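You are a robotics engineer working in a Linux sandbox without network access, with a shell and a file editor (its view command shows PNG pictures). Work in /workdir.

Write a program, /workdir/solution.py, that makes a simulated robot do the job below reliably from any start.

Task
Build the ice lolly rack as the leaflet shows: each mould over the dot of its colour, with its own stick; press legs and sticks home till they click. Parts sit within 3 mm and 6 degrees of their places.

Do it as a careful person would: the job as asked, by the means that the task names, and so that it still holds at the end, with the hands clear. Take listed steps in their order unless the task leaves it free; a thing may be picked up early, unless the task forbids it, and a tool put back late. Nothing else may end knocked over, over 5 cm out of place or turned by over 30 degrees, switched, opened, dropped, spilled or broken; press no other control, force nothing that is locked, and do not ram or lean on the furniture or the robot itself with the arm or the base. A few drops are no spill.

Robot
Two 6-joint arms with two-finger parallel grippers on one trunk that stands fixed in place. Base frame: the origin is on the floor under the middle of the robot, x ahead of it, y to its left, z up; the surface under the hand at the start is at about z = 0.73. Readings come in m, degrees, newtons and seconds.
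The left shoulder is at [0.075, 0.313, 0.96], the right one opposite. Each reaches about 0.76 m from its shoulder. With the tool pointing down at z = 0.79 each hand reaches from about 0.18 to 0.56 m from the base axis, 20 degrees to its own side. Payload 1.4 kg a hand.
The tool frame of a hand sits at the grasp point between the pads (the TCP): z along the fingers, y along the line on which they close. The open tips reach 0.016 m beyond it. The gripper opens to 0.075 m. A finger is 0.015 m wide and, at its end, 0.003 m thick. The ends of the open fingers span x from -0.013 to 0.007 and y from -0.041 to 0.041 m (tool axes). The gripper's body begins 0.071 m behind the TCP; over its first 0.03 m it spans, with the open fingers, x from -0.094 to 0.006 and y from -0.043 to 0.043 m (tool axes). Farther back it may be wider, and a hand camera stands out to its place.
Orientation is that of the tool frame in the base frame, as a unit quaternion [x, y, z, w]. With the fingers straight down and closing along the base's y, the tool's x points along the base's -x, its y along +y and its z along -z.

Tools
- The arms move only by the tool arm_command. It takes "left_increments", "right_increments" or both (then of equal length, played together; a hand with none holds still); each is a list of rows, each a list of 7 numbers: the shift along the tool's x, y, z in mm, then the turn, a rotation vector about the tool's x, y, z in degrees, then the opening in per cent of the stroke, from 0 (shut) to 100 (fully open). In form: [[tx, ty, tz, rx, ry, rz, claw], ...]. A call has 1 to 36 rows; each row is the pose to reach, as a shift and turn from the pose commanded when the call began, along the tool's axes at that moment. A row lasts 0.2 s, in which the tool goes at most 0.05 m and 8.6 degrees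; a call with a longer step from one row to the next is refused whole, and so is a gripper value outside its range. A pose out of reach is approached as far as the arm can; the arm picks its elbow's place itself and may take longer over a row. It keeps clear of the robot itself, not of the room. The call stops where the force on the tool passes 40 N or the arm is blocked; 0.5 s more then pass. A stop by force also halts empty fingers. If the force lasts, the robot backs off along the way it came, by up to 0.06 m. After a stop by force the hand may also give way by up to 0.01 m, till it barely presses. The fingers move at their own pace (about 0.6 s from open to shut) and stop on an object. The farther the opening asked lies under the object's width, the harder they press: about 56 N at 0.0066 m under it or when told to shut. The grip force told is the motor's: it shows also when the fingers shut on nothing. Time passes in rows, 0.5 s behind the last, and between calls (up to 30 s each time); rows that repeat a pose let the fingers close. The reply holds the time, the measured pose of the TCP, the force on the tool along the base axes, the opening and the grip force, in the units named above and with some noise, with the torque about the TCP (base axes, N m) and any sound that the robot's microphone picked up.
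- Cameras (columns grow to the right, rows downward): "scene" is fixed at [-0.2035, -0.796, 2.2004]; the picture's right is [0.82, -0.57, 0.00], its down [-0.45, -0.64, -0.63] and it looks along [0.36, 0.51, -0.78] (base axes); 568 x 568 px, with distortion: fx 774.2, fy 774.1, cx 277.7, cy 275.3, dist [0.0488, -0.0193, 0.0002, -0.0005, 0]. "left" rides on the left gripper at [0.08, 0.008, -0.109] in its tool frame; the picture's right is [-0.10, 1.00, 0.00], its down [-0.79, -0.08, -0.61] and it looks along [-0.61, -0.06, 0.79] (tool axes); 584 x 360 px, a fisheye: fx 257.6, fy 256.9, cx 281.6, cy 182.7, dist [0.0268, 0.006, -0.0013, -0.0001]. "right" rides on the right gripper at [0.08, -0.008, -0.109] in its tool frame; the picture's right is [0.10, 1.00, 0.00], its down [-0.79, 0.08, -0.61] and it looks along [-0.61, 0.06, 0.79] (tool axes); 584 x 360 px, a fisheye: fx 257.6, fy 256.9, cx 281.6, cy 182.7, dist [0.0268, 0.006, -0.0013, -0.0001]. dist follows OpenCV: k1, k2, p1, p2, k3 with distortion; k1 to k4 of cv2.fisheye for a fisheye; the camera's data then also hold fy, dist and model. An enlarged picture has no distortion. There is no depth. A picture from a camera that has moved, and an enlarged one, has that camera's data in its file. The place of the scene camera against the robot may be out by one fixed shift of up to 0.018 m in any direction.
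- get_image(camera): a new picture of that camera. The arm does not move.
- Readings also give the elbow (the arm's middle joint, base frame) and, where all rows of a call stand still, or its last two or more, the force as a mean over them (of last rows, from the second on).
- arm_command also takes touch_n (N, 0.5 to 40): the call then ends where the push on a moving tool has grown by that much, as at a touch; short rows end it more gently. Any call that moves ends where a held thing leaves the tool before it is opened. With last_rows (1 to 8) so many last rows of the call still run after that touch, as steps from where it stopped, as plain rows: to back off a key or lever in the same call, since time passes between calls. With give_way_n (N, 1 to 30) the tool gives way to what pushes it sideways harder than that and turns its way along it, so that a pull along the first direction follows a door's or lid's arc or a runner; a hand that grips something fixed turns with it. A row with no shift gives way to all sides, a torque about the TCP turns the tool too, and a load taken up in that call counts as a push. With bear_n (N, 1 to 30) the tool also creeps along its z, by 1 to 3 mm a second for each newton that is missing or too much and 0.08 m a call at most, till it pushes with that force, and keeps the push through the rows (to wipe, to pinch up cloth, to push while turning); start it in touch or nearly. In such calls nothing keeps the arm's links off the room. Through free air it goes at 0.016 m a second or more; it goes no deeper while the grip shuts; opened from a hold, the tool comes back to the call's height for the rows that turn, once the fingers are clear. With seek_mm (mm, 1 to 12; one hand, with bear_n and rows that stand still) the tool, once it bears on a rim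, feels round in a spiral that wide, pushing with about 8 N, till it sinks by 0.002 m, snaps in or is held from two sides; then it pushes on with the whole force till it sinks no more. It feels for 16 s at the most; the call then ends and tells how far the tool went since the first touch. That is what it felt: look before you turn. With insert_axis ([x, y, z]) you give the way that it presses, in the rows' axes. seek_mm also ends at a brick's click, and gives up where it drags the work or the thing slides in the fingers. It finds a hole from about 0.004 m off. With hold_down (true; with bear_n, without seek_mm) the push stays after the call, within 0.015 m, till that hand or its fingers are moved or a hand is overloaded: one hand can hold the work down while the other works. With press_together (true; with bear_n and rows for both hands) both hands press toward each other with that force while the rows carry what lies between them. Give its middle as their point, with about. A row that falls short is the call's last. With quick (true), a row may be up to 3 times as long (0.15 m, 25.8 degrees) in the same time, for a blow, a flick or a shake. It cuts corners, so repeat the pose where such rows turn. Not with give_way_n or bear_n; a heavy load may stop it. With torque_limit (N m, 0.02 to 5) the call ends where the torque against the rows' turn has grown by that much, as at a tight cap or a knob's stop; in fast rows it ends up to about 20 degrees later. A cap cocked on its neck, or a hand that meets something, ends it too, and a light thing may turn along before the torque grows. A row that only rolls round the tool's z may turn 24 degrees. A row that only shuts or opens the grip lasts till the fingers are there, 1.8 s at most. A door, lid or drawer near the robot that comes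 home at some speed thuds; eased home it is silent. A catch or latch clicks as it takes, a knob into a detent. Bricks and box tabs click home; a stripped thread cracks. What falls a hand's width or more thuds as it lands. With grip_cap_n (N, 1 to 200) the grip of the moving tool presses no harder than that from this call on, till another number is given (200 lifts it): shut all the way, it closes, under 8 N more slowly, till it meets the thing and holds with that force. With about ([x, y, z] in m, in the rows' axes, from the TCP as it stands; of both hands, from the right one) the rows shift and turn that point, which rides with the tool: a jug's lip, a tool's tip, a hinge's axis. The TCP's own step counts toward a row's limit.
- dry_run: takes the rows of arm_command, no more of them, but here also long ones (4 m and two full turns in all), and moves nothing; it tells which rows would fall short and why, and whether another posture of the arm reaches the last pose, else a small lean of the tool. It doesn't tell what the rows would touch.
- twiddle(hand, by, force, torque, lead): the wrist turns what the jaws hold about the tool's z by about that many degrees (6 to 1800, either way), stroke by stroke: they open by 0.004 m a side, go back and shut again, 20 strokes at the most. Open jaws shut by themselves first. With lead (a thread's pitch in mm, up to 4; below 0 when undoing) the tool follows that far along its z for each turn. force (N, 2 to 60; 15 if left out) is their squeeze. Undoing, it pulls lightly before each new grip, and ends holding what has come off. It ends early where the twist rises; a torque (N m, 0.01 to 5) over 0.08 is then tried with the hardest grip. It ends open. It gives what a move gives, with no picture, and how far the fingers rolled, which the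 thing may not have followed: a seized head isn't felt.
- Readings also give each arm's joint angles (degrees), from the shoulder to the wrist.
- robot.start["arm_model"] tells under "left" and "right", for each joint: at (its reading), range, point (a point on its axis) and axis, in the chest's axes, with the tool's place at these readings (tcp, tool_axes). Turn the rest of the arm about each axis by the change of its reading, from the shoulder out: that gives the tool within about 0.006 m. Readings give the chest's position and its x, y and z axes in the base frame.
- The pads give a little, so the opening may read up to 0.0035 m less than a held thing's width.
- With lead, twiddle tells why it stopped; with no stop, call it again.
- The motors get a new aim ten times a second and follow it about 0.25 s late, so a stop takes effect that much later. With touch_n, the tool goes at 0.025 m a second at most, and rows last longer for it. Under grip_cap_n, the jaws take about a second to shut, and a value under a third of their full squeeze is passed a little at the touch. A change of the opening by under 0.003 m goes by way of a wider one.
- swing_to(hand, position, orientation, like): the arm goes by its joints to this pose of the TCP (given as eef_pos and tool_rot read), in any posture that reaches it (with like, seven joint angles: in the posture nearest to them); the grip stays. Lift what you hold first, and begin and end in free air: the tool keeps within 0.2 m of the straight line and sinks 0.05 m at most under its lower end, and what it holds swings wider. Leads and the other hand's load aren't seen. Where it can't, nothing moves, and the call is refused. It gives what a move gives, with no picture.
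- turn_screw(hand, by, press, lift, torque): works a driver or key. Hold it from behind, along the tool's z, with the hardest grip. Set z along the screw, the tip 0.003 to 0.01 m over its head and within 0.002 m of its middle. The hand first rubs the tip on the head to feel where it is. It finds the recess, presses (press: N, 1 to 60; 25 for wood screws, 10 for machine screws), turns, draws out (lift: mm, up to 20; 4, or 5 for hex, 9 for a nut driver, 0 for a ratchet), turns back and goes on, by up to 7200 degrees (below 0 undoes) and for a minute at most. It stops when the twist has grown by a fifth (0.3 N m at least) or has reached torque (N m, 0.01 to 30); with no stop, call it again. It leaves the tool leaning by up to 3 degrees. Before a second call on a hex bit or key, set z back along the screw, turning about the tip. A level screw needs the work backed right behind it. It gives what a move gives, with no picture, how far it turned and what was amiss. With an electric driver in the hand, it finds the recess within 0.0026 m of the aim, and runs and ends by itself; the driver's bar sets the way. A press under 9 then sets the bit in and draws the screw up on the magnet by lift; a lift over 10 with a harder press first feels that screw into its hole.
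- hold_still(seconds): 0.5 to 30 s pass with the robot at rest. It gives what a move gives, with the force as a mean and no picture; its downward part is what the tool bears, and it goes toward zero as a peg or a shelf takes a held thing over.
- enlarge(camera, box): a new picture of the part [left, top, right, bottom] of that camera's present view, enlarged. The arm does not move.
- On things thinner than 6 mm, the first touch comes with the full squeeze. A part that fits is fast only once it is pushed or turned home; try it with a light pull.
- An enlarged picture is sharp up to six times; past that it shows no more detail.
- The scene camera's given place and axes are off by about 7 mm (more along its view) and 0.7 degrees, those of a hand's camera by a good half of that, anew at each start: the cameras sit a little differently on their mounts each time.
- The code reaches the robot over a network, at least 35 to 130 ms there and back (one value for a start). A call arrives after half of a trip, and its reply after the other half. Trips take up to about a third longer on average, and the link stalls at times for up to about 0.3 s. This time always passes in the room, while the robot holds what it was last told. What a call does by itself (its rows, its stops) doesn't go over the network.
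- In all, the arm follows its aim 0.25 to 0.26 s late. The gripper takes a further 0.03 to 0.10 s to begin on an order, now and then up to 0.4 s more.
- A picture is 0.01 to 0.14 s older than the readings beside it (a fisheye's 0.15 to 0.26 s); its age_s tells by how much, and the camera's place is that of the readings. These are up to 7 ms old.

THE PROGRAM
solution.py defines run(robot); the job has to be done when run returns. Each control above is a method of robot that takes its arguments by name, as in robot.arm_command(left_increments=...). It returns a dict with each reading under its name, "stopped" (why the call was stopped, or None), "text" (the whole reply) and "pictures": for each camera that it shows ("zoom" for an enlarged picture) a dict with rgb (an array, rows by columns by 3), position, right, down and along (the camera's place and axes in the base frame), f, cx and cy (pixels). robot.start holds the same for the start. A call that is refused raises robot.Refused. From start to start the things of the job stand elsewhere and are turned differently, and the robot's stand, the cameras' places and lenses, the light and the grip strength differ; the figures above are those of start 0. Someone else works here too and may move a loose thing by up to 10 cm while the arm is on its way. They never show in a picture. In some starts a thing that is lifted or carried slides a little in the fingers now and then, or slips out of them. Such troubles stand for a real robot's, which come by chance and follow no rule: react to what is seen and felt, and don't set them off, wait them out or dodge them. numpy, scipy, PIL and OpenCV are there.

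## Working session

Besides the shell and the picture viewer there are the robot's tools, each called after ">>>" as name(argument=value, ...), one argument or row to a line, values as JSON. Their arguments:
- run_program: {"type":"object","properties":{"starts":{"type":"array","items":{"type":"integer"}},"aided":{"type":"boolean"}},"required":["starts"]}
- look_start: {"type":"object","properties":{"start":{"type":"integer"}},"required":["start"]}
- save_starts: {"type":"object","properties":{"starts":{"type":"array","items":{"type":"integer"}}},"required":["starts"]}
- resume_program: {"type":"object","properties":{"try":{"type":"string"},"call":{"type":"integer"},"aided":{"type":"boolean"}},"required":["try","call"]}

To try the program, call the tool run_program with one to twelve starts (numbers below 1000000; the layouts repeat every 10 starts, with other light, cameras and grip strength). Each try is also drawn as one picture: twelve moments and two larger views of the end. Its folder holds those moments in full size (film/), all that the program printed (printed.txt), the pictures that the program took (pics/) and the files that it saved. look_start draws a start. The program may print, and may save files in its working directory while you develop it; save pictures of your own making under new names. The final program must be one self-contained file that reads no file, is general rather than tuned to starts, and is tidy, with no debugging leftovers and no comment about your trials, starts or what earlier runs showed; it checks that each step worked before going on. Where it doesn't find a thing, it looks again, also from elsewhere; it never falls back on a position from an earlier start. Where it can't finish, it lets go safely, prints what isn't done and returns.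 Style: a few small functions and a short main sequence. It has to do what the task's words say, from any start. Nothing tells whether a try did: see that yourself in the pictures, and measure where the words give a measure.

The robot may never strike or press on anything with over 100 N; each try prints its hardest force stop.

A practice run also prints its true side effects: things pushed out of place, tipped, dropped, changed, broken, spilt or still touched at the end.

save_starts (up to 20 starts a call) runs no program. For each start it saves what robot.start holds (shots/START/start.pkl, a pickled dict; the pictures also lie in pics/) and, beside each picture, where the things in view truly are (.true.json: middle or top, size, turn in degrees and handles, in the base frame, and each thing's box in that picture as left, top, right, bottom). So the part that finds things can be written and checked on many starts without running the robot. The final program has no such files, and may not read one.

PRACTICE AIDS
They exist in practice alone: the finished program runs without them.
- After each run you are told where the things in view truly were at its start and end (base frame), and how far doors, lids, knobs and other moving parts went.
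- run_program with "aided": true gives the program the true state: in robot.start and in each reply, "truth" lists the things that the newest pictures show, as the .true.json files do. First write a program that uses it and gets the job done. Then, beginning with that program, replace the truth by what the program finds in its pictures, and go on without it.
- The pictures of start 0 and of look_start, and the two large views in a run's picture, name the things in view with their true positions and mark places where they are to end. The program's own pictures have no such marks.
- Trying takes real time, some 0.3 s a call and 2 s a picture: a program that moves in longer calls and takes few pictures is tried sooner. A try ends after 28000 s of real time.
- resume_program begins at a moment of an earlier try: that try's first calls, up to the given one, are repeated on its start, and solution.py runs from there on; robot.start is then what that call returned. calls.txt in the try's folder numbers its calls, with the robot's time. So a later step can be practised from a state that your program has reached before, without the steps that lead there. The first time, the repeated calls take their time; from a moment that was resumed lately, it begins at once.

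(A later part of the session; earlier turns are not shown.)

```bash
cd /workdir; cat src/h_find.py src/i_plan.py src/j_parts.py
```

```text
# ---------------------------------------------------------------- finding the parts

def attitudes(tilts, rolls, step):
    return np.array([spin(2, yaw) @ spin(0, tilt) @ spin(2, roll) for tilt in tilts
                     for roll in (rolls if tilt % 180 else [0]) for yaw in range(0, 360 if tilt % 180 else 180, step)])


LYING_FLAT = attitudes([0], [0], 3)
ANY_WAY_UP = attitudes((0, 18, 65, 85, 104, 122, 180), (0, 45, 90, 135), 15)
TABLE_LOW, TABLE_HIGH = np.array([-0.21, -0.74, -0.022]), np.array([0.32, 0.475, 0.04])


def showing(views, point, within=0.6):
    """The pictures that have a point in them, nearest first."""
    views = [view for view in views if (np.abs(view.pixels(point) / view.size - 0.5) < 0.55).all()
             and length(point - view.T[:3, 3]) < within]
    return sorted(views, key=lambda view: length(point - view.T[:3, 3]))


def recognise(room, part, views, low=TABLE_LOW, high=TABLE_HIGH):
    """The best match for a part that rests on something inside a box."""
    shape, things, best = part.shape, room.things(part), Match(None, 0.0)
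    pale = [] if part.look in COLOURS else PALE_THINGS
    alike = [(other.pose, other.shape) for other in room.parts
             if other is not part and other.pose is not None and (pale or other.look == part.look)]
    blotted = [view.without(alike + pale).without(things[len(GROUND):], part.look) for view in views]
    for spot in [None] if shape.rim else hot_spots(part.look, blotted, low, high, 6):
        if shape.rim:
            starts = guesses(shape, part.look, blotted, LYING_FLAT, (*low[:2], -0.017), (*high[:2], -0.003), 6, things, 0.007)
        else:
            corners = (*spot[:2] - 0.03, low[2]), (*spot[:2] + 0.03, high[2])
            starts = guesses(shape, part.look, showing(blotted, spot), ANY_WAY_UP, *corners, 9, things)
        for T in starts:
            match = fit(shape, part.look, T, showing(views, carry(T, shape.middle))[:7], [10, 10, 10, 12, 12, 12], 0.008, things)
            hover, mistakable = (clearance(carry_balls(match.pose[None], shape.balls), near)[0] for near in (things, pale))
            best = better(best, match._replace(score=match.score * ramp(abs(hover), 0.02, 0.006) * ramp(mistakable, -0.02, 0.02)))
        if best.score > 0.62:
            break
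    return best


def refit(room, part, views, spread):
    """The best match near the pose that the part is thought to have. A leg may be the other way up."""
    match = fit(part.shape, part.look, part.pose, views, [spread] * 6, 0.006, room.things(part))
    if part.shape is LEG:
        flipped = fit(LEG, part.look, match.pose @ pose((0, 0, 0.07), (180, 0, 0)), views, [spread] * 6, 0.006, room.things(part))
        return flipped if flipped.score > match.score + 0.05 else match
    return match


def find_parts(room, views, high=TABLE_HIGH):
    """Find in pictures of the whole table each loose part that is not where it was."""
    loose = sorted((part for part in room.parts if not part.done), key=lambda part: (part.look not in COLOURS, -part.shape.radius))
    for part in loose:
        if part.pose is not None and refit(room, part, showing(views, carry(part.pose, part.shape.middle))[:7], 4).score < 0.45:
            part.pose, part.score = None, 0.0
    for least in (0.45, 0.25):
        for part in loose:
            if part.score < 0.65:
                T, part.score, *_ = recognise(room, part, views, high=high)
                part.pose = T if part.score > least else None


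def widened(points, by):
    return points + by * unit(points - points.mean(0))


def close_views(arm, points, but=None, margin=0.02, steepness=0.5, taken=()):
    """Enlarged pictures of some points, one by one, from directions that differ from each other and from those taken."""
    middle, things, other = (points.min(0) + points.max(0)) / 2, arm.room.things(but), arm.other.balls()
    size = length(points - middle).max()
    lookouts = arm.lookouts(middle, (0.15 + 0.6 * size, 0.27 + 0.6 * size), margin, steepness, max(0.6 - 3 * size, 0))
    q, eyes = (column[:200] for column in lookouts)
    sights, marks = unit(eyes - middle), points[thinned(points, size / 3)] + 0.003 * Z
    cost = np.array([4 * (hidden(things, eye, marks, 0) | shaded(other, eye, marks)).mean() for eye in eyes])
    cost += 3 * (sights[:, 2] - 0.72) ** 2 + 3 * length(eyes - middle)
    used = [unit(view.T[:3, 3] - middle) for view in taken]
    for _ in range(8 if len(q) else 0):
        k = np.argmin(cost + length(q - arm.q) / 300 + sum(2 * (sights @ sight) ** 4 for sight in used))
        cost[k] += 3
        with contextlib.suppress(Trouble):
            arm.travel(q[k])
            used.append(sights[k])
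            yield arm.look(widened(points, 0.015))


def nearer_arm(room, point):
    """The arm on the side of a point, with the other one out of its way and its fingers out of its sight."""
    arm = room.arms[int(carry(inv(room.robot_pose), point)[1] < 0)]
    arm.other.park()
    if arm.opening > 0.03:
        arm.set_opening(0.02)
    return arm


def inspect(room, part):
    """Look at a part from close by, and round there if it isn't where it was. Tells if it was found."""
    shape, middle = part.shape, carry(part.pose, part.shape.middle)
    arm = nearer_arm(room, middle)
    views = list(islice(close_views(arm, shape.points(part.pose), part), 2))
    match = refit(room, part, views, 7)
    note("inspect", match.score, step_of(inv(part.pose) @ match.pose), view=views[0] if views else None, draw=[(match.pose, shape)])
    for reach, enough in ((0.02, 0.75), (0.13, 0.66)):
        if match.score < enough and views:
            if reach > 0.1:
                views += islice(close_views(arm, middle + 0.11 * np.c_[OCTAGON, np.zeros(8)], part), 3)
            low, high = np.maximum(middle - reach, TABLE_LOW), middle + (reach, reach, 0.03)
            match = better(match, recognise(room, part, views, low, high))
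            note("inspect wider", reach, match.score, view=views[-1], draw=[(match.pose, shape)])
    part.pose, part.score = match[:2] if match.score > (0.5 if part.look in COLOURS else 0.66) else (None, 0.0)
    return part.pose is not None


def locate(room, part):
    """Make sure where a loose part is, looking over the whole table if need be."""
    if part.pose is None or not inspect(room, part):
        find_parts(room, survey(room.arms[0]) + survey(room.arms[1]), TABLE_HIGH + 0.07 * Z)
        if part.pose is None or not inspect(room, part):
            raise Trouble(f"the {part.name} is not to be seen")


def find_rack(arm):
    """Look for the rack round the place where it was."""
    room, base = arm.room, arm.room.parts[0]
    views = list(islice(close_views(arm, BASE.points(base.pose, 0.08), base, steepness=0.7), 3))
    middle, reach, best = carry(base.pose, BASE.middle), (0.11, 0.11, 0), Match(None, 0.0)
    turns = spin(2, turn_of(base.pose)[2] + np.arange(-45, 46, 3))
    for T in [base.pose] + guesses(BASE, "white", views, turns, middle - reach, middle + reach, 12) if views else []:
        on_it = [(T @ part.seat, part.shape) for part in room.parts[1:] if part.done]
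        best = better(best, fit(BASE, "white", T, views, [20, 20, 1, 0.2, 0.2, 6], 0.012, on_it))
    note("find rack", best.score, view=views[0] if views else None, draw=[(best.pose, BASE)] if best.score else [])
    if best.score > 0.5:
        room.move_rack(best.pose @ inv(base.pose))


def sight_seat(room, onto, views):
    """Measure where a part of the rack is, and shift the pictures so that they agree on it. Tells if it is there."""
    starts = [onto.pose @ pose((x, y, 0)) for x, y in [(0, 0), *(0.009 * OCTAGON)]]
    spread = [4, 4, 1, 0.05, 0.05, 0.5 if onto.shape.rim else 0.05]
    match = best_fit(onto.shape, onto.look, starts, views, spread, room.things(onto), (0.006,), 0.6)
    for view in views: note("onto", match.score, step_of(inv(onto.pose) @ match.pose), np.ravel(match.shifts), view=view, draw=[(match.pose, onto.shape)])
    if match.score > 0.4:
        room.move_rack(match.pose @ inv(onto.pose))
        for view, shift in zip(views, match.shifts):
            view.centre = view.centre + shift
    return match.score > 0.4


# ---------------------------------------------------------------- grips

HALF_TURNS = spin(2, [0, 180])
PAD_POINT = np.array([0.001, 0, 0.010])


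def pad_points():
    """Points (x, z) on a finger's inner face, counted from the pad's point in mm, and which of them are sure to hold."""
    x, z = lattice((-59, -39), (7, 15), 2).reshape(-1, 2).T
    inside = x - np.interp(z, (-38, -22, 16), (-56, -37, -3))
    return (np.c_[x, z] - 1000 * PAD_POINT[::2])[inside >= 0], ((inside >= 2) & (x <= 5) & (z <= 13) & (z > -12))[inside >= 0]


def hand_balls(T, opening):
    """The balls of either gripper alone."""
    return np.concatenate([carry_balls(T, finger_pair(opening)), carry_balls(T, np.vstack([PALM, *CAMERA.values()]))], -2)


def backed(T, by):
    """The tool pose T drawn back along the fingers."""
    return T @ pose((0, 0, -by))


class Grips:
    """The ways to grip a shape.

    A grip is seven numbers: the axis of closing (0 for y, 1 for x), which way round the hand is, the place of
    the pads on that face (two, in mm), the angle from which the fingers come, and two angles of skew.
    """

    def __init__(self, shape, random):
        self.shape, (self.pad, self.firm) = shape, pad_points()
        self.low = np.floor(1000 * shape.corners.min(0)).astype(int) - 3
        high = np.ceil(1000 * shape.corners.max(0)).astype(int) + 3
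        solid = np.array([shape.distance(slab / 1000) < 1e-5 for slab in lattice(self.low, high, 1)])
        self.faces = [solid.sum(1), solid.sum(0)]
        spots = [(axis, *(cell + self.low[[axis, 2]])) for axis, face in enumerate(self.faces)
                 for cell in np.argwhere((face > 0) & (face < 64))]
        axis, u, z = np.array(spots)[random.integers(len(spots), size=12000)].T
        numbers = np.c_[axis, random.integers(2, size=len(u)), u, z, random.uniform(0, 360, len(u)), 0 * u, 0 * u]
        T, width, cost = self.make(numbers)
        keep = np.flatnonzero(cost < 1.5)[:4000]
        for by in (0, 0.02, 0.05):
            keep = keep[clearance(hand_balls(backed(T[keep], by), width[keep] + 0.012), [(pose(), shape)]) > 0.002]
        self.numbers = numbers[keep]
        best = keep[np.argsort(cost[keep])]
        self.cell = np.array([0.1, 0.1, 400 * shape.radius, np.clip(200 * np.ptp(shape.corners[:, 2]), 4, 20), 16])
        best = best[thinned(numbers[best, :5], self.cell)]
        self.T, self.width, self.cost, self.shared = T[best], width[best], cost[best], {}

    def make(self, numbers):
        """The tool poses in the shape's frame, the widths gripped and the costs."""
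        axis, flip, u, z, angle, roll, yaw = numbers.T
        square = shifted(spin(1, angle) @ spin(2, 180 * flip), np.c_[u, 0 * u, z] / 1000)
        covered = np.rint(self.pad @ np.swapaxes(square[:, :3:2, :3:2], 1, 2) + np.c_[u, z][:, None]).astype(int)
        most, least = np.zeros((2,) + covered.shape[:2])
        for k, face in enumerate(self.faces):
            cells = tuple(np.moveaxis((covered[axis == k] - self.low[[k, 2]]).clip(0, np.array(face.shape) - 1), -1, 0))
            most[axis == k], least[axis == k] = ndimage.maximum_filter(face, 3)[cells], face[cells]
        width = most.max(1)
        touch = (least >= width[:, None] - 2) & (least > 0) & self.firm
        count = touch.sum(1) + 1e-6
        spread = np.sqrt((touch @ (self.pad ** 2).sum(1) / count - ((touch @ self.pad / count[:, None]) ** 2).sum(1)).clip(0.01))
        lever = length((touch[..., None] * covered).sum(1) / count[:, None] / 1000 - (0, self.shape.middle[2]))
        skew = np.hypot(roll, yaw)
        cost = 2.5 / count + (0.5 + 2 * lever * self.shape.radius / 0.003) / spread + (skew / 25) ** 2 + (skew > 28) * 9 + (width > 63) * 9
        T = spin(2, 90 * axis) @ square @ spin(0, roll) @ spin(2, yaw) @ pose(-PAD_POINT)
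        return T, (width - 0.5) / 1000, cost

    def beside(self, grip, width):
        """The cost of each grip for a second hand, while one hand has the part by this grip."""
        key = grip.round(4).tobytes()
        if key not in self.shared:
            first = np.vstack([hand_balls(grip, width), hand_balls(grip, width + 0.011), hand_balls(backed(grip, 0.025), width + 0.011)])
            free, space = np.arange(len(self.T)), np.full(len(self.T), 0.012)
            for by, wider in ((0, 0.011), (0, 0), (0.025, 0.011)):
                second = hand_balls(backed(self.T[free], by), self.width[free] + wider)
                space[free] = np.minimum(space[free], clearance(second, [], first, 0.012))
                free = free[space[free] > 0.003]
            self.shared[key] = np.where(space > 0.003, 1.5 + self.cost + 0.005 / space.clip(0.003), 99)
        return self.shared[key]


def opening_for(width, numbers):
    return np.minimum(width + 0.011 + 0.0005 * np.hypot(numbers[..., 5], numbers[..., 6]), STROKE)


def tightness(spare, space):
    """The cost of a posture near the joints' ends or near an obstacle; over 10 where it can't be taken."""
    lack = (1.5 - spare).clip(0) / 3 + (0.001 - space).clip(0) * 1000
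    return np.where(lack > 0, 10 + lack, (3 / spare.clip(1) + 0.003 / space.clip(0.001) - 0.3).clip(0))


def pose_costs(arm, T, opening, things):
    """The cost of each of several tool poses."""
    q, spare = arm.solve(T)
    space, able = np.full(len(T), -0.03), np.flatnonzero(spare > -20)
    if len(able):
        balls = arm.balls(q[able], np.broadcast_to(opening, len(T))[able])
        space[able] = clearance(balls, things + arm.stand, most=0.015)
    return tightness(spare, space) + ramp(q[:, 2], 60, 30)


def place_costs(arm, part, grips, width, short=0.0):
    """For each of the part's two ways round and each grip, the cost of putting it in its place, or so far above."""
    costs, things = [], arm.room.things(part)
    for turn in HALF_TURNS:
        T = shifted(part.goal @ turn @ grips, short * Z)
        cost = 0.8 * (1 + T[:, 2, 2]) + pose_costs(arm, T, width + 0.008, things)
        for other, opening in ((shifted(T, (part.kind.entry + 0.02) * Z), width), (backed(T, 0.04), width + 0.008)):
            able = cost < 10
            more = pose_costs(arm, other[able], np.broadcast_to(opening, len(T))[able], things)
            cost[able] += np.where(more < 10, 0.3 * more, more)
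        costs.append(cost)
    return np.array(costs)


def held_costs(arm):
    """The cost of putting the load in its place as it is held, for each of its two ways round."""
    return place_costs(arm, arm.load, inv(arm.in_hand)[None], np.array([arm.width + 0.001]), arm.load.kind.drop)[:, 0]


def pick_grips(arm, part, things):
    """Grips with which the arm can take hold of the part, and their costs, cheapest first."""
    grips, random = part.kind.grips, arm.room.random
    tried = np.tile(grips.numbers, (3, 1))
    tried[len(grips.numbers):, 5:] = random.normal(0, 12, (2 * len(grips.numbers), 2))
    numbers, costs = np.zeros((0, 7)), np.zeros(0)
    for scale in (1.5, 1.5, 1, 1, 0.6, 0.6, 0.3):
        T, width, cost = grips.make(tried)
        T, spare = part.pose @ T, arm.solve(part.pose @ T)[1]
        keep = np.flatnonzero((cost < 3) & (spare > -20) & (T[:, 2, 2] < 0.3))[:2500]
        if not len(keep):
            break
        opening = opening_for(width[keep], tried[keep])
        cost = cost[keep] + pose_costs(arm, T[keep], opening, things + [(part.pose, part.shape)])
        numbers, costs = np.vstack([numbers, tried[keep]]), np.r_[costs, cost]
        order = np.argsort(costs)
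        order = order[np.sort(thinned(numbers[order, :5], grips.cell))][:400]
        numbers, costs = numbers[order], costs[order]
        tried = numbers[np.minimum(*random.integers(min(len(numbers), 90), size=(2, 500)))]
        tried = tried + scale * random.normal(size=tried.shape) * (0, 0, 2, 2, 5, 5, 5)
    return numbers, costs


def onward_costs(arm, part):
    """The cost of bringing the part to its place once the arm has it, for each grip, with one handover at the most."""
    grips = part.kind.grips
    own, others = (place_costs(hand, part, grips.T, grips.width).min(0) for hand in (arm, arm.other))
    best = np.argsort(others + grips.cost)[:120:3]
    passed = [grips.beside(grips.T[k], grips.width[k]) - grips.cost + grips.cost[k] + others[k] for k in best]
    return np.minimum(own, np.min(passed, 0))


def meeting(giver, grip, width):
    """A pose in the air at which the giver's load can be taken with a grip, or None."""
    room, taker, part = giver.room, giver.other, giver.load
    places = carry(room.robot_pose, room.random.uniform((0.2, -0.22, 0.86), (0.46, 0.22, 1.08), (3, len(ANY_TURNS), 3)))
    poses = shifted(ANY_TURNS, places)[places[..., 0] > -0.15]
    ends = [(giver, inv(giver.in_hand), 0), (taker, grip, 0), (taker, grip, 0.06), (giver, inv(giver.in_hand), 0.05)]
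    for arm, T, by in ends:
        poses = poses[arm.solve(backed(poses @ T, by))[1] > 5]
    postures = [arm.solve(backed(poses @ T, by)) for arm, T, by in ends]
    cost = sum(3 / spare + ramp(q[:, 2], 60, 30) for q, spare in postures) + 4 * poses[:, 2, 3]
    cost += length(postures[0][0] - giver.q) / 300 + ramp(np.abs(carry(inv(part.goal), poses[:, :3, 3])[:, 0]), 0.1, 0.06)
    things = room.things(part)
    for k in np.argsort(cost)[:150]:
        given, taken, coming, going = (arm.balls(q[k], wide) for (arm, _, _), (q, _), wide in zip(
            ends, postures, np.array([giver.width, width, width, giver.width]) + 0.011))
        bodies = np.vstack([given, taken, coming, going, carry_balls(poses[k], part.shape.balls)])
        apart = min(clearance(a[None, 2 * len(FINGER):], [], b[2 * len(FINGER):])[0] for a, b in ((given, taken), (given, coming), (going, taken)))
        if apart > 0.015 and clearance(bodies[None], things + giver.stand)[0] > 0.025:
            return poses[k]


# ---------------------------------------------------------------- the kinds of parts

class Kind:
    """A shape, the ways to grip it, and how it goes into its place (lengths given in mm).

    entry is how far it goes down in all, and drop how much of that it may slide by itself. nose is the height in the
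    shape that counts for the fit, and span how far that reaches along y. A part with a thin end is lowered straight
    to the height lead. A blunt one is set down a little aside of its place and with a tilt (degrees about x and y).
    """

    def __init__(self, name, shape, look, entry=0, drop=0, nose=0, span=0, lead=0, aside=(0, 0), tilt=(0, 0), clicks=False):
        self.name, self.shape, self.look, self.tilt, self.clicks = name, shape, look, np.array(tilt), clicks
        self.entry, self.drop, self.span, self.lead = np.array([entry, drop, span, lead]) / 1000
        self.nose, self.aside = nose / 1000 * Z, np.array(aside) / 1000

    def grips(self):
        return Grips(self.shape, np.random.default_rng(0))


class Part:
    """A part, its seat in the base's frame, and the part that it goes onto."""

    def __init__(self, kind, onto=None, y=0, z=0, colour=None):
        self.kind, self.shape, self.look = kind, kind.shape, colour or kind.look
        self.name = f"{colour} {kind.name}" if colour else kind.name
        self.onto, self.seat = onto, pose((0, y / 1000, z / 1000))
        self.pose, self.score, self.failures = None, 0.0, 0
        self.done = self.clicked = self.seen_home = False

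    @property
    def goal(self):
        return self.onto.goal @ inv(self.onto.seat) @ self.seat if self.onto else self.pose

    @property
    def surroundings(self):
        """Points of the part that this one goes onto, near its place."""
        own, under = self.shape.points(self.goal), self.onto.shape.points(self.onto.pose)
        return under[(cdist(under[:, :2], own[:, :2]).min(1) < 0.03) & (under[:, 2] > under[:, 2].max() - 0.02)]


def leaflet_steps(colours):
    """The parts for each step of the leaflet, given the colours of the dots."""
    base = Part(Kind("base", BASE, "white"))
    base.pose, base.score, base.done, base.seen_home = pose(), 1.0, True, True
    pan = Kind("pan", PAN, "grey", entry=11, drop=4, span=115, aside=(3.5, 3.5), tilt=(1, 5))
    leg = Kind("leg", LEG, "grey", entry=10, nose=-12, aside=(3.5, 3), tilt=(8, 5), clicks=True)
    plate = Part(Kind("plate", PLATE, "white", entry=14, drop=2, nose=-6, span=SLOT_Y, aside=(4, 0), tilt=(0, -6.5)), base, 0, 78)
    mould = Kind("mould", MOULD, None, entry=65, drop=5, lead=14)
    stick = Kind("stick", STICK, None, entry=58, nose=-6, lead=30, clicks=True)
    moulds = [Part(mould, plate, y, 78.5, colour) for y, colour in zip(HOLE_Y, colours)]
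    sticks = [Part(stick, onto, y, 93.5, onto.look) for y, onto in zip(HOLE_Y, moulds)]
    return [[base], [Part(pan, base, 0, -11)], [Part(leg, base, y, 2) for y in (SLOT_Y, -SLOT_Y)], [plate], moulds, sticks]
```

```bash
cd /workdir; cat src/k_moves.py src/d_model.py
```

```text
# ---------------------------------------------------------------- taking hold and letting go

SLIDE = np.array([4, 1.2, 4, 4, 8, 4])
FINGERTIP = np.array([0.002, 0, 0.016])


def way_out(arm, T, opening, things, load=None):
    """Two poses by which the tool gets from T into free air, with a load of balls in its frame; or None."""
    back = -T[:3, 2]
    homeward = unit((carry(arm.footing(arm.errors), SHOULDER[arm.hand]) - T[:3, 3]) * (1, 1, 0))
    first = back if load is None else Z
    sides = unit(BEVELS[BEVELS[:, 2] >= 0] + 0.15 * Z)
    plain = [(0.035 * first, 0.03 * then) for then in (first, Z, unit(Z + homeward))]
    winding = [(far * way, 0.06 * then) for way in (first, back, unit(back + Z), *sides) for far in (0.012, 0.03, 0.06)
               for then in (Z, unit(Z + homeward), back)]
    for legs in (np.array(plain), np.array(winding)):
        share = np.array([0, 0.08, 0.2, 0.35, 0.5, 0.65, 0.8, 1])[:, None]
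        shifts = np.concatenate([share * legs[:, :1], legs[:, :1] + share[2:] * legs[:, 1:]], 1)
        poses = shifted(T, shifts)
        q, spare = arm.solve(poses)
        bodies = [arm.balls(q, opening)] + ([] if load is None else [carry_balls(poses, load)])
        good, roomy = (spare > 1).all(1), 0
        for balls in bodies:
            space = clearance(balls, things + arm.stand, arm.other.balls(), 0.015)
            good &= (space >= np.minimum(space[:, :1], 0.003) - 0.0006).all(1) & (space[:, -1] > 0.006)
            roomy += np.sqrt(space.clip(0)).mean(1)
        if good.any():
            k = np.argmax(np.where(good, roomy + 0.02 * unit(legs[:, 0]) @ first, -1))
            return poses[k, [len(share) - 1, -1]]


def withdraw(arm):
    """Draw the hand, with what it holds, into free air."""
    load = arm.load and carry_balls(arm.in_hand, arm.load.shape.balls)
    way = way_out(arm, arm.tool, max(arm.opening, arm.width), arm.room.things(arm.load), load)
    if not arm.thread([shifted(arm.tool, 0.04 * Z) if arm.load else backed(arm.tool, 0.04)] if way is None else way):
        raise Trouble(f"the {arm.hand} hand is caught on something")


def let_go(arm, wider=0.009):
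    """Open the fingers a little and draw the hand away."""
    arm.set_opening(arm.width + wider)
    arm.load.pose = arm.load.goal if arm.load.done else arm.tool @ arm.in_hand
    arm.load = None
    withdraw(arm)


def held_match(arm, views):
    """The best match for the load, which may have slid or turned between the pads."""
    part, pad, things = arm.load, pose(PAD_POINT), arm.room.things(arm.load)
    moves = step_of(inv(arm.in_hand) @ pad @ SMALL_STEPS @ inv(pad) @ arm.in_hand) / 0.01 * SLIDE[:, None]
    turns = np.array([0, 1, -1, 2.5, -2.5, 4.5, -4.5, 7, -7]) * min(10, 0.6 / part.shape.radius)
    slid = [arm.tool @ pad @ nudge((x, 0, z, 0, turn, 0)) @ inv(pad) @ arm.in_hand
            for x, z in ((0, 0), (0, 8), (8, 0), (-8, 0)) for turn in turns]
    match = best_fit(part.shape, part.look, slid[:3], views, moves.T @ moves, things, (0.006, 0.012))
    if match.score < 0.78:
        match = better(match, best_fit(part.shape, part.look, slid[3:], views, moves.T @ moves, things, enough=0.8))
    if match.score < 0.55 and len(views) > 2 and not part.shape.rim:
        middle = carry(part.pose, part.shape.middle)
        starts = guesses(part.shape, part.look, views, ANY_TURNS[:3000], middle - 0.04, middle + 0.04, 8)
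        match = better(match, best_fit(part.shape, part.look, starts, views, [8] * 6, things))
    return match


def watch(arm, sharp, *more):
    """Measure how the load lies in the hand, to so many metres. Returns the pictures, which show more points too."""
    part, views = arm.load, []
    points = np.vstack([part.shape.points(arm.tool @ arm.in_hand), *more])
    own = arm.look(widened(points, 0.015))
    for view in chain([own], islice(close_views(arm.other, points, part, 0.04, 0.15, [own]), 4)):
        views.append(view)
        match = held_match(arm, views)
        note("watch", match.score, 1e3 * match.blur(part.shape.points(match.pose)), step_of(inv(arm.tool) @ match.pose @ inv(arm.in_hand)), arm.width, view=view, draw=[(match.pose, part.shape)])
        if match.score > 0.78 and match.blur(part.shape.points(match.pose)) < sharp:
            break
    if match.score < 0.45:
        if arm.width < 0.001:
            arm.lose()
        raise Trouble(f"the {part.name} is not seen well in the hand")
    arm.in_hand = inv(arm.tool) @ match.pose
    return views


def grasp(arm, part, grip, width, way_in, square):
    """Go to a part, see just where it is, and shut the fingers on it. square is the grip without its skew."""
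    planned, points = part.pose, part.shape.points(part.pose)
    arm.travel(arm.solve(way_in[1])[0])
    if not arm.sees(points[length(points - (planned @ grip)[:3, 3]) < 0.06]):
        arm.thread(way_in[:1])
    view = arm.look(part.shape.points(planned, 0.014))
    T, score, *_ = best_fit(part.shape, part.look, [planned], [view], [1.5] * 6, arm.room.things(part), (0.005, 0.008), 0.7)
    note("pre-grasp", score, step_of(inv(planned) @ T), view=view, draw=[(T, part.shape)])
    if score < 0.4:
        raise Trouble(f"the {part.name} is no longer where it was")
    there = arm.thread([T @ inv(planned) @ way_in[0], T @ grip]) and arm.settle(T @ grip, 0.0015)
    miss, opening = step_of(inv(arm.tool) @ T @ grip), arm.opening
    if there:
        arm.set_opening(0)
    note("gripped", miss, arm.width, width)
    if not there or abs(arm.width - width) > 0.005:
        arm.set_opening(opening)
        arm.trace(T @ inv(planned) @ way_in, 0.007)
        raise Trouble(f"the fingers have missed the {part.name}")
    arm.load, arm.in_hand = part, nudge(miss * (1, 0, 1, 0, 1, 0)) @ inv(square)
    return T @ inv(planned)


def pick_up(arm, part, numbers):
    """Pick a part up with a grip. Returns False, with nothing touched, if there is no way to it."""
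    arm.other.park()
    things = arm.room.things(part)
    (grip, square), (width, _), _ = part.kind.grips.make(numbers * np.array([[1] * 7, [1] * 5 + [0] * 2]))
    opening, T = opening_for(width, numbers), part.pose @ grip
    way_in = way_out(arm, T, opening, things + [(part.pose, part.shape)])
    lift = way_out(arm, T, width, things if part.failures < 2 else arm.room.fixed, carry_balls(inv(grip), part.shape.balls))
    if way_in is None or lift is None:
        return False
    arm.set_opening(opening)
    try:
        arm.route(arm.solve(way_in[1])[0], 0.02)
    except NoWay:
        return False
    lift, start = grasp(arm, part, grip, width, way_in, square) @ lift, arm.tool
    if not arm.thread(lift):
        arm.trace([lift[0], start], 0.007)
        let_go(arm)
        raise Trouble(f"the {part.name} is caught on something")
    return True


def touch(room, spot, way=np.zeros(3)):
    """Set the shut fingertips of a hand on a spot from which they can go some way. Returns the arm and the tool's pose."""
    poses = shifted(ANY_TURNS[ANY_TURNS[:, 2, 2] < -0.45], spot) @ pose(-FINGERTIP)
    shifts = (0.007 * Z, 0.04 * Z, way + 0.04 * Z)
    costs = np.array([sum(pose_costs(arm, shifted(poses, by), 0.003, room.things()) for by in shifts)
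                      + 8 * (1 + poses[:, 2, 2]) + 99 * bool(arm.load) for arm in room.arms])
    if costs.min() > 10:
        raise NoWay("no finger reaches the spot to press on")
    which, k = np.unravel_index(costs.argmin(), costs.shape)
    arm, T = room.arms[which], poses[k]
    arm.other.park()
    arm.set_opening(0.003)
    arm.travel(arm.solve(shifted(T, 0.04 * Z))[0])
    if not arm.thread([shifted(T, 0.005 * Z)]):
        raise Trouble(f"the {arm.hand} hand is caught on something")
    arm.trace([shifted(T, -0.002 * Z)], 0.0025)
    return arm, T


def lift_off(arm):
    arm.push(arm.tool, FINGERTIP, -0.5 * Z, 4)
    arm.thread([shifted(arm.tool, 0.04 * Z)])


def drag(room, part):
    """Slide a part with a fingertip to where it can be gripped best."""
    start, points, things, costs = part.pose, part.shape.points(part.pose), room.things(part), {}
    spot = points[np.argmax(points[:, 2] - 2 * length((points - carry(start, part.shape.middle))[:, :2]))]
    for way in np.c_[np.vstack([0.035 * OCTAGON, 0.07 * OCTAGON]), np.zeros(16)]:
        space = clearance(carry_balls(shifted(start, np.linspace(0, way, 8)), part.shape.balls), things)
        if space.min() > min(space[0], 0) - 0.002:
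            part.pose = shifted(start, way)
            costs[tuple(way)] = min(pick_grips(arm, part, things)[1].min(initial=99) for arm in room.arms) + 20 * length(way)
    part.pose = start
    note("drag", costs)
    if costs:
        way = np.array(min(costs, key=costs.get))
        arm, T = touch(room, spot, way)
        arm.push(T, FINGERTIP, -2 * Z, 3)
        arm.push(shifted(T, way), FINGERTIP, -2 * Z, 12)
        part.pose = shifted(start, way)
        lift_off(arm)


def fetch(room, part):
    """Pick the part up in the way that suits the rest of its journey best. A hard one is left for later at first."""
    options, grips = [], part.kind.grips
    for arm in room.arms:
        numbers, costs = pick_grips(arm, part, room.things(part))
        able = np.flatnonzero(costs < (2.5, 6, 4, 10)[part.failures % 4])
        if len(able):
            T, width, _ = grips.make(numbers[able] * (1, 1, 1, 1, 1, 0, 0))
            onward = place_costs(arm, part, T, width).min(0)
            if (costs[able] + onward).min() > costs[0] + 2.5:
                after = onward_costs(arm.other, part)
                for k in np.sort(thinned(numbers[able, :5], 1.5 * grips.cell))[:40]:
                    onward[k] = min(onward[k], (grips.beside(T[k], width[k]) + after).min())
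            options += zip(costs[able] + onward, [arm] * len(able), numbers[able])
    for cost, arm, numbers in sorted(options, key=lambda option: option[0])[:20]:
        note("try", arm.hand, cost, numbers)
        if cost < 20 and pick_up(arm, part, numbers):
            return arm
    if part.failures:
        drag(room, part)
    raise NoWay(f"neither hand can get at the {part.name}")


def hand_over(giver, grip, width, T):
    """Pass the load at the pose T to the other hand, which takes it with a grip; not so if it has slid in the fingers."""
    taker, part, before = giver.other, giver.load, giver.in_hand
    if clearance(giver.balls(giver.solve(T @ inv(before))[0])[None], [], taker.balls(), 0.1)[0] < 0.1:
        taker.park()
    giver.travel(giver.solve(T @ inv(before))[0])
    taker.set_opening(width + 0.012)
    watch(giver, 0.0016)
    far, angle = gap(before, giver.in_hand)
    if far > 0.004 or angle > 6:
        return giver
    part.pose = giver.tool @ giver.in_hand
    grasp(taker, part, grip, width, np.array([backed(part.pose @ grip, by) for by in (0.03, 0.06)]), grip)
    let_go(giver, 0.012)
    return taker


def ready_hand(arm):
    """Pass the load from hand to hand till it is held so that it can go into its place."""
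    part, grips = arm.load, arm.load.kind.grips
    for _ in range(7):
        own = held_costs(arm).min()
        passed = grips.beside(inv(arm.in_hand), arm.width + 0.001) + onward_costs(arm.other, part) if own > 3 else np.zeros(0)
        better = [k for k in np.argsort(passed)[:30] if passed[k] < (own - 0.5 if own < 10 else 20)]
        meetings = ((k, meeting(arm, grips.T[k], grips.width[k])) for k in better)
        k, T = next(((k, T) for k, T in meetings if T is not None), (None, None))
        note("own", arm.hand, own, "pass", None if k is None else (passed[k], grips.width[k], step_of(grips.T[k]), step_of(T)))
        if T is None and own < 10:
            return arm
        if T is None:
            break
        arm = hand_over(arm, grips.T[k], grips.width[k], T)
        dump(arm.room, "passed " + part.name)
    raise NoWay(f"the {part.name} can't be brought into a fitting grip")


def put_down(arm):
    """Lay the load on a free spot of the board."""
    room, shape = arm.room, arm.load.shape
    arm.other.park()
    poses = ANY_WAY_UP[room.random.integers(len(ANY_WAY_UP), size=9000)] @ pose(-shape.middle)
    height = -shape.points(poses)[..., 2].min(1)
    poses = shifted(poses, np.c_[room.random.uniform((-0.16, -0.4), (0.05, 0.4), (len(poses), 2)), height + BOARD_Z / 1000 + 0.001])
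    keep = np.flatnonzero(arm.solve(shifted(poses, 0.05 * Z) @ inv(arm.in_hand))[1] > 3)
    keep = keep[np.argsort(height[keep])[:1500]]
    space = clearance(carry_balls(poses[keep], shape.balls), room.things(arm.load)[len(GROUND):], most=0.04)
    cost = pose_costs(arm, poses[keep] @ inv(arm.in_hand), arm.width + 0.009, room.things(arm.load))
    T = poses[keep[np.argmin(cost + 100 * height[keep] + 0.05 / space.clip(0.001))]] @ inv(arm.in_hand)
    arm.travel(arm.solve(shifted(T, 0.05 * Z))[0])
    arm.trace([T], 0.007)
    let_go(arm)


# ---------------------------------------------------------------- the parts, the furniture and the robot's body

HOLE_Y = [100, 60, 20, -20, -60, -100]
DOT_X, SLOT_Y = -37.9, 137
BOARD_Z, TABLE_Z = -17, -28

# The room's frame lies in the middle of the rack base's top face, with x across it and the dots on the side of -x.
BASE = Shape([Block(-17, 0, (91.7, 303.6), radius=12.5)],
             rims=[ring((91.7, 303.6), 12.5, 0)],
             holes=[ring((58.4, 242.3), 7.7, 0)] + [ring((37, 9.1), 1, 0, (0, y)) for y in (SLOT_Y, -SLOT_Y)]
             + [ring((9.6, 9.6), 4.8, 0.5, (DOT_X, y)) for y in HOLE_Y])
PLATE = Shape([Block(-6, 0, (56, 298), radius=8.5)],
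              rims=[ring((56, 298), 8.5, 0)],
              holes=[ring((40.7, 25.1), 5, 0, (0, y)) for y in HOLE_Y]
              + [ring((21.3, 9.7), 1, 0, (0, y)) for y in (SLOT_Y, -SLOT_Y)])
PAN = Shape([Block(0, 23, (56, 240), radius=7)], rims=[ring((56, 240), 7, 23)])
LEG = Shape([Block(-12, 0, (36, 8), radius=1), Block(0, 70, (56, 8), radius=1), Block(70, 84, (20, 8), radius=1)])
MOULD = Shape([Block(-65, -63, (32, 16), (34, 18), radius=6), Block(-63, 0, (34, 18), (40, 23.6), radius=6.5),
               Block(0, 2.4, (48, 30), radius=7), Block(2.4, 15, (39.8, 23.9), radius=6)])
STICK = Shape([Block(-58, -5.8, (11.9, 2.6), radius=0.8), Block(-5.8, 0, (33, 17), radius=4),
               Block(0, 2.8, (46, 28), radius=7), Block(2.8, 36.3, (20, 9.6), radius=4),
               Block(36.3, 37.8, (20, 9.6), (18, 7.6), radius=3.5)])


def wooden_rack(x, side):
    posts = [box(x, sorted(side * np.array(y)), (BOARD_Z, 48)) for y in ((164, 170), (421, 427))]
    rails = [box(edge, sorted((side * 164, side * 427)), (39, 48)) for edge in ((x[0], x[0] + 8), (x[1] - 8, x[1]))]
    return posts + rails


GROUND = [(pose(), Shape([box((-230, 900), (-790, 900), (-80, TABLE_Z)), box((-190, 152), (-432, 432), (-40, BOARD_Z))]))]
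WOODWORK = [(pose(), Shape(wooden_rack((77, 123), -1) + wooden_rack((74, 126), 1)
                           + [Block(BOARD_Z, -3, (62, 9), at=(-80, y + side)) for y in (255, 335) for side in (9.5, -9.5)]
                           + [Block(BOARD_Z, -3, (12, 28), at=(x, y)) for y in (255, 335) for x in (-105, -55)]
                           + [Block(BOARD_Z, -5, (70, 10), at=(-125, y)) for y in (120, -120)]))]
BASKETS = Shape([Block(TABLE_Z, 31, (360, 226), (386, 250), 14, (12, 602)), box((-150, 190), (510, 700), (31, 50)),
                 box((380, 700), (-350, 350), (TABLE_Z, 70)), box((200, 380), (-210, 210), (TABLE_Z, 30))])
LEAFLET = (pose((0.16, 0, TABLE_Z / 1000), (0, 30, 0)), Shape([box((0, 15), (-212, 212), (0, 315))]))
PALE_THINGS = [(pose(), BASKETS), LEAFLET]
UNSEEN_PARTS = [(pose(), Shape([box((-200, 350), (-700, 600), (TABLE_Z, 85))]))]
STAND = Shape([box((-200, 160), (-420, 420), (810, 870)), box((-60, 60), (-60, 60), (870, 1700))])


def row_of_balls(a, b, radius):
    count = int(length(np.subtract(a, b)) / (1.5 * radius) + 1.8)
    return np.c_[np.linspace(a, b, count), np.full(count, radius)] / 1000


def finger_balls():
    """The finger on the side of +y, with the grip shut."""
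    rows = []
    for z in (14.4, 11.5, 8, 4, -1, -7, -14, -22, -31, -41, -52):
        r = np.interp(z, (-50, -10, 16), (12.5, 4.5, 1.5))
        back = np.interp(z, (-50, -38, -22, 16), (-97, -56, -37, -3))
        rows.append(row_of_balls((7 - r, r, z), (back + r, r, z), r))
    return np.vstack(rows)


FINGER = finger_balls()
PALM = np.vstack([row_of_balls((-3, y, -75), (-89, y, -75), 14) for y in (-33, -11, 11, 33)]
                 + [row_of_balls((-44, 0, -100), (-44, 0, -190), 32), row_of_balls((-84, 0, -97), (-84, 0, -97), 20)])
CAMERA = {hand: np.vstack([row_of_balls((-10, 0, -124), (70, 7 * side, -124), 8), [(*TCP_TO_CAMERA + 0.009 * side * Y, 0.018)]])
          for hand, side in SIDE.items()}
LINK_BALLS = {1: row_of_balls((0, 0, 110), (0, 0, 264), 50), 2: row_of_balls((0, 0, 55), (245, 0, 60), 48),
              4: row_of_balls((-10, 0, 0), (80, 0, 0), 37)}


def carry_balls(T, balls):
    centres = carry(T, balls[..., :3])
    return np.concatenate([centres, np.broadcast_to(balls[..., 3:], centres.shape[:-1] + (1,))], -1)


def finger_pair(opening):
    """The balls of both fingers for an opening, or for each of several."""
    finger = FINGER + np.asarray(opening)[..., None, None] * (0, 0.5, 0, 0)
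    return np.concatenate([finger, finger * (1, -1, 1, 1)], -2)
```

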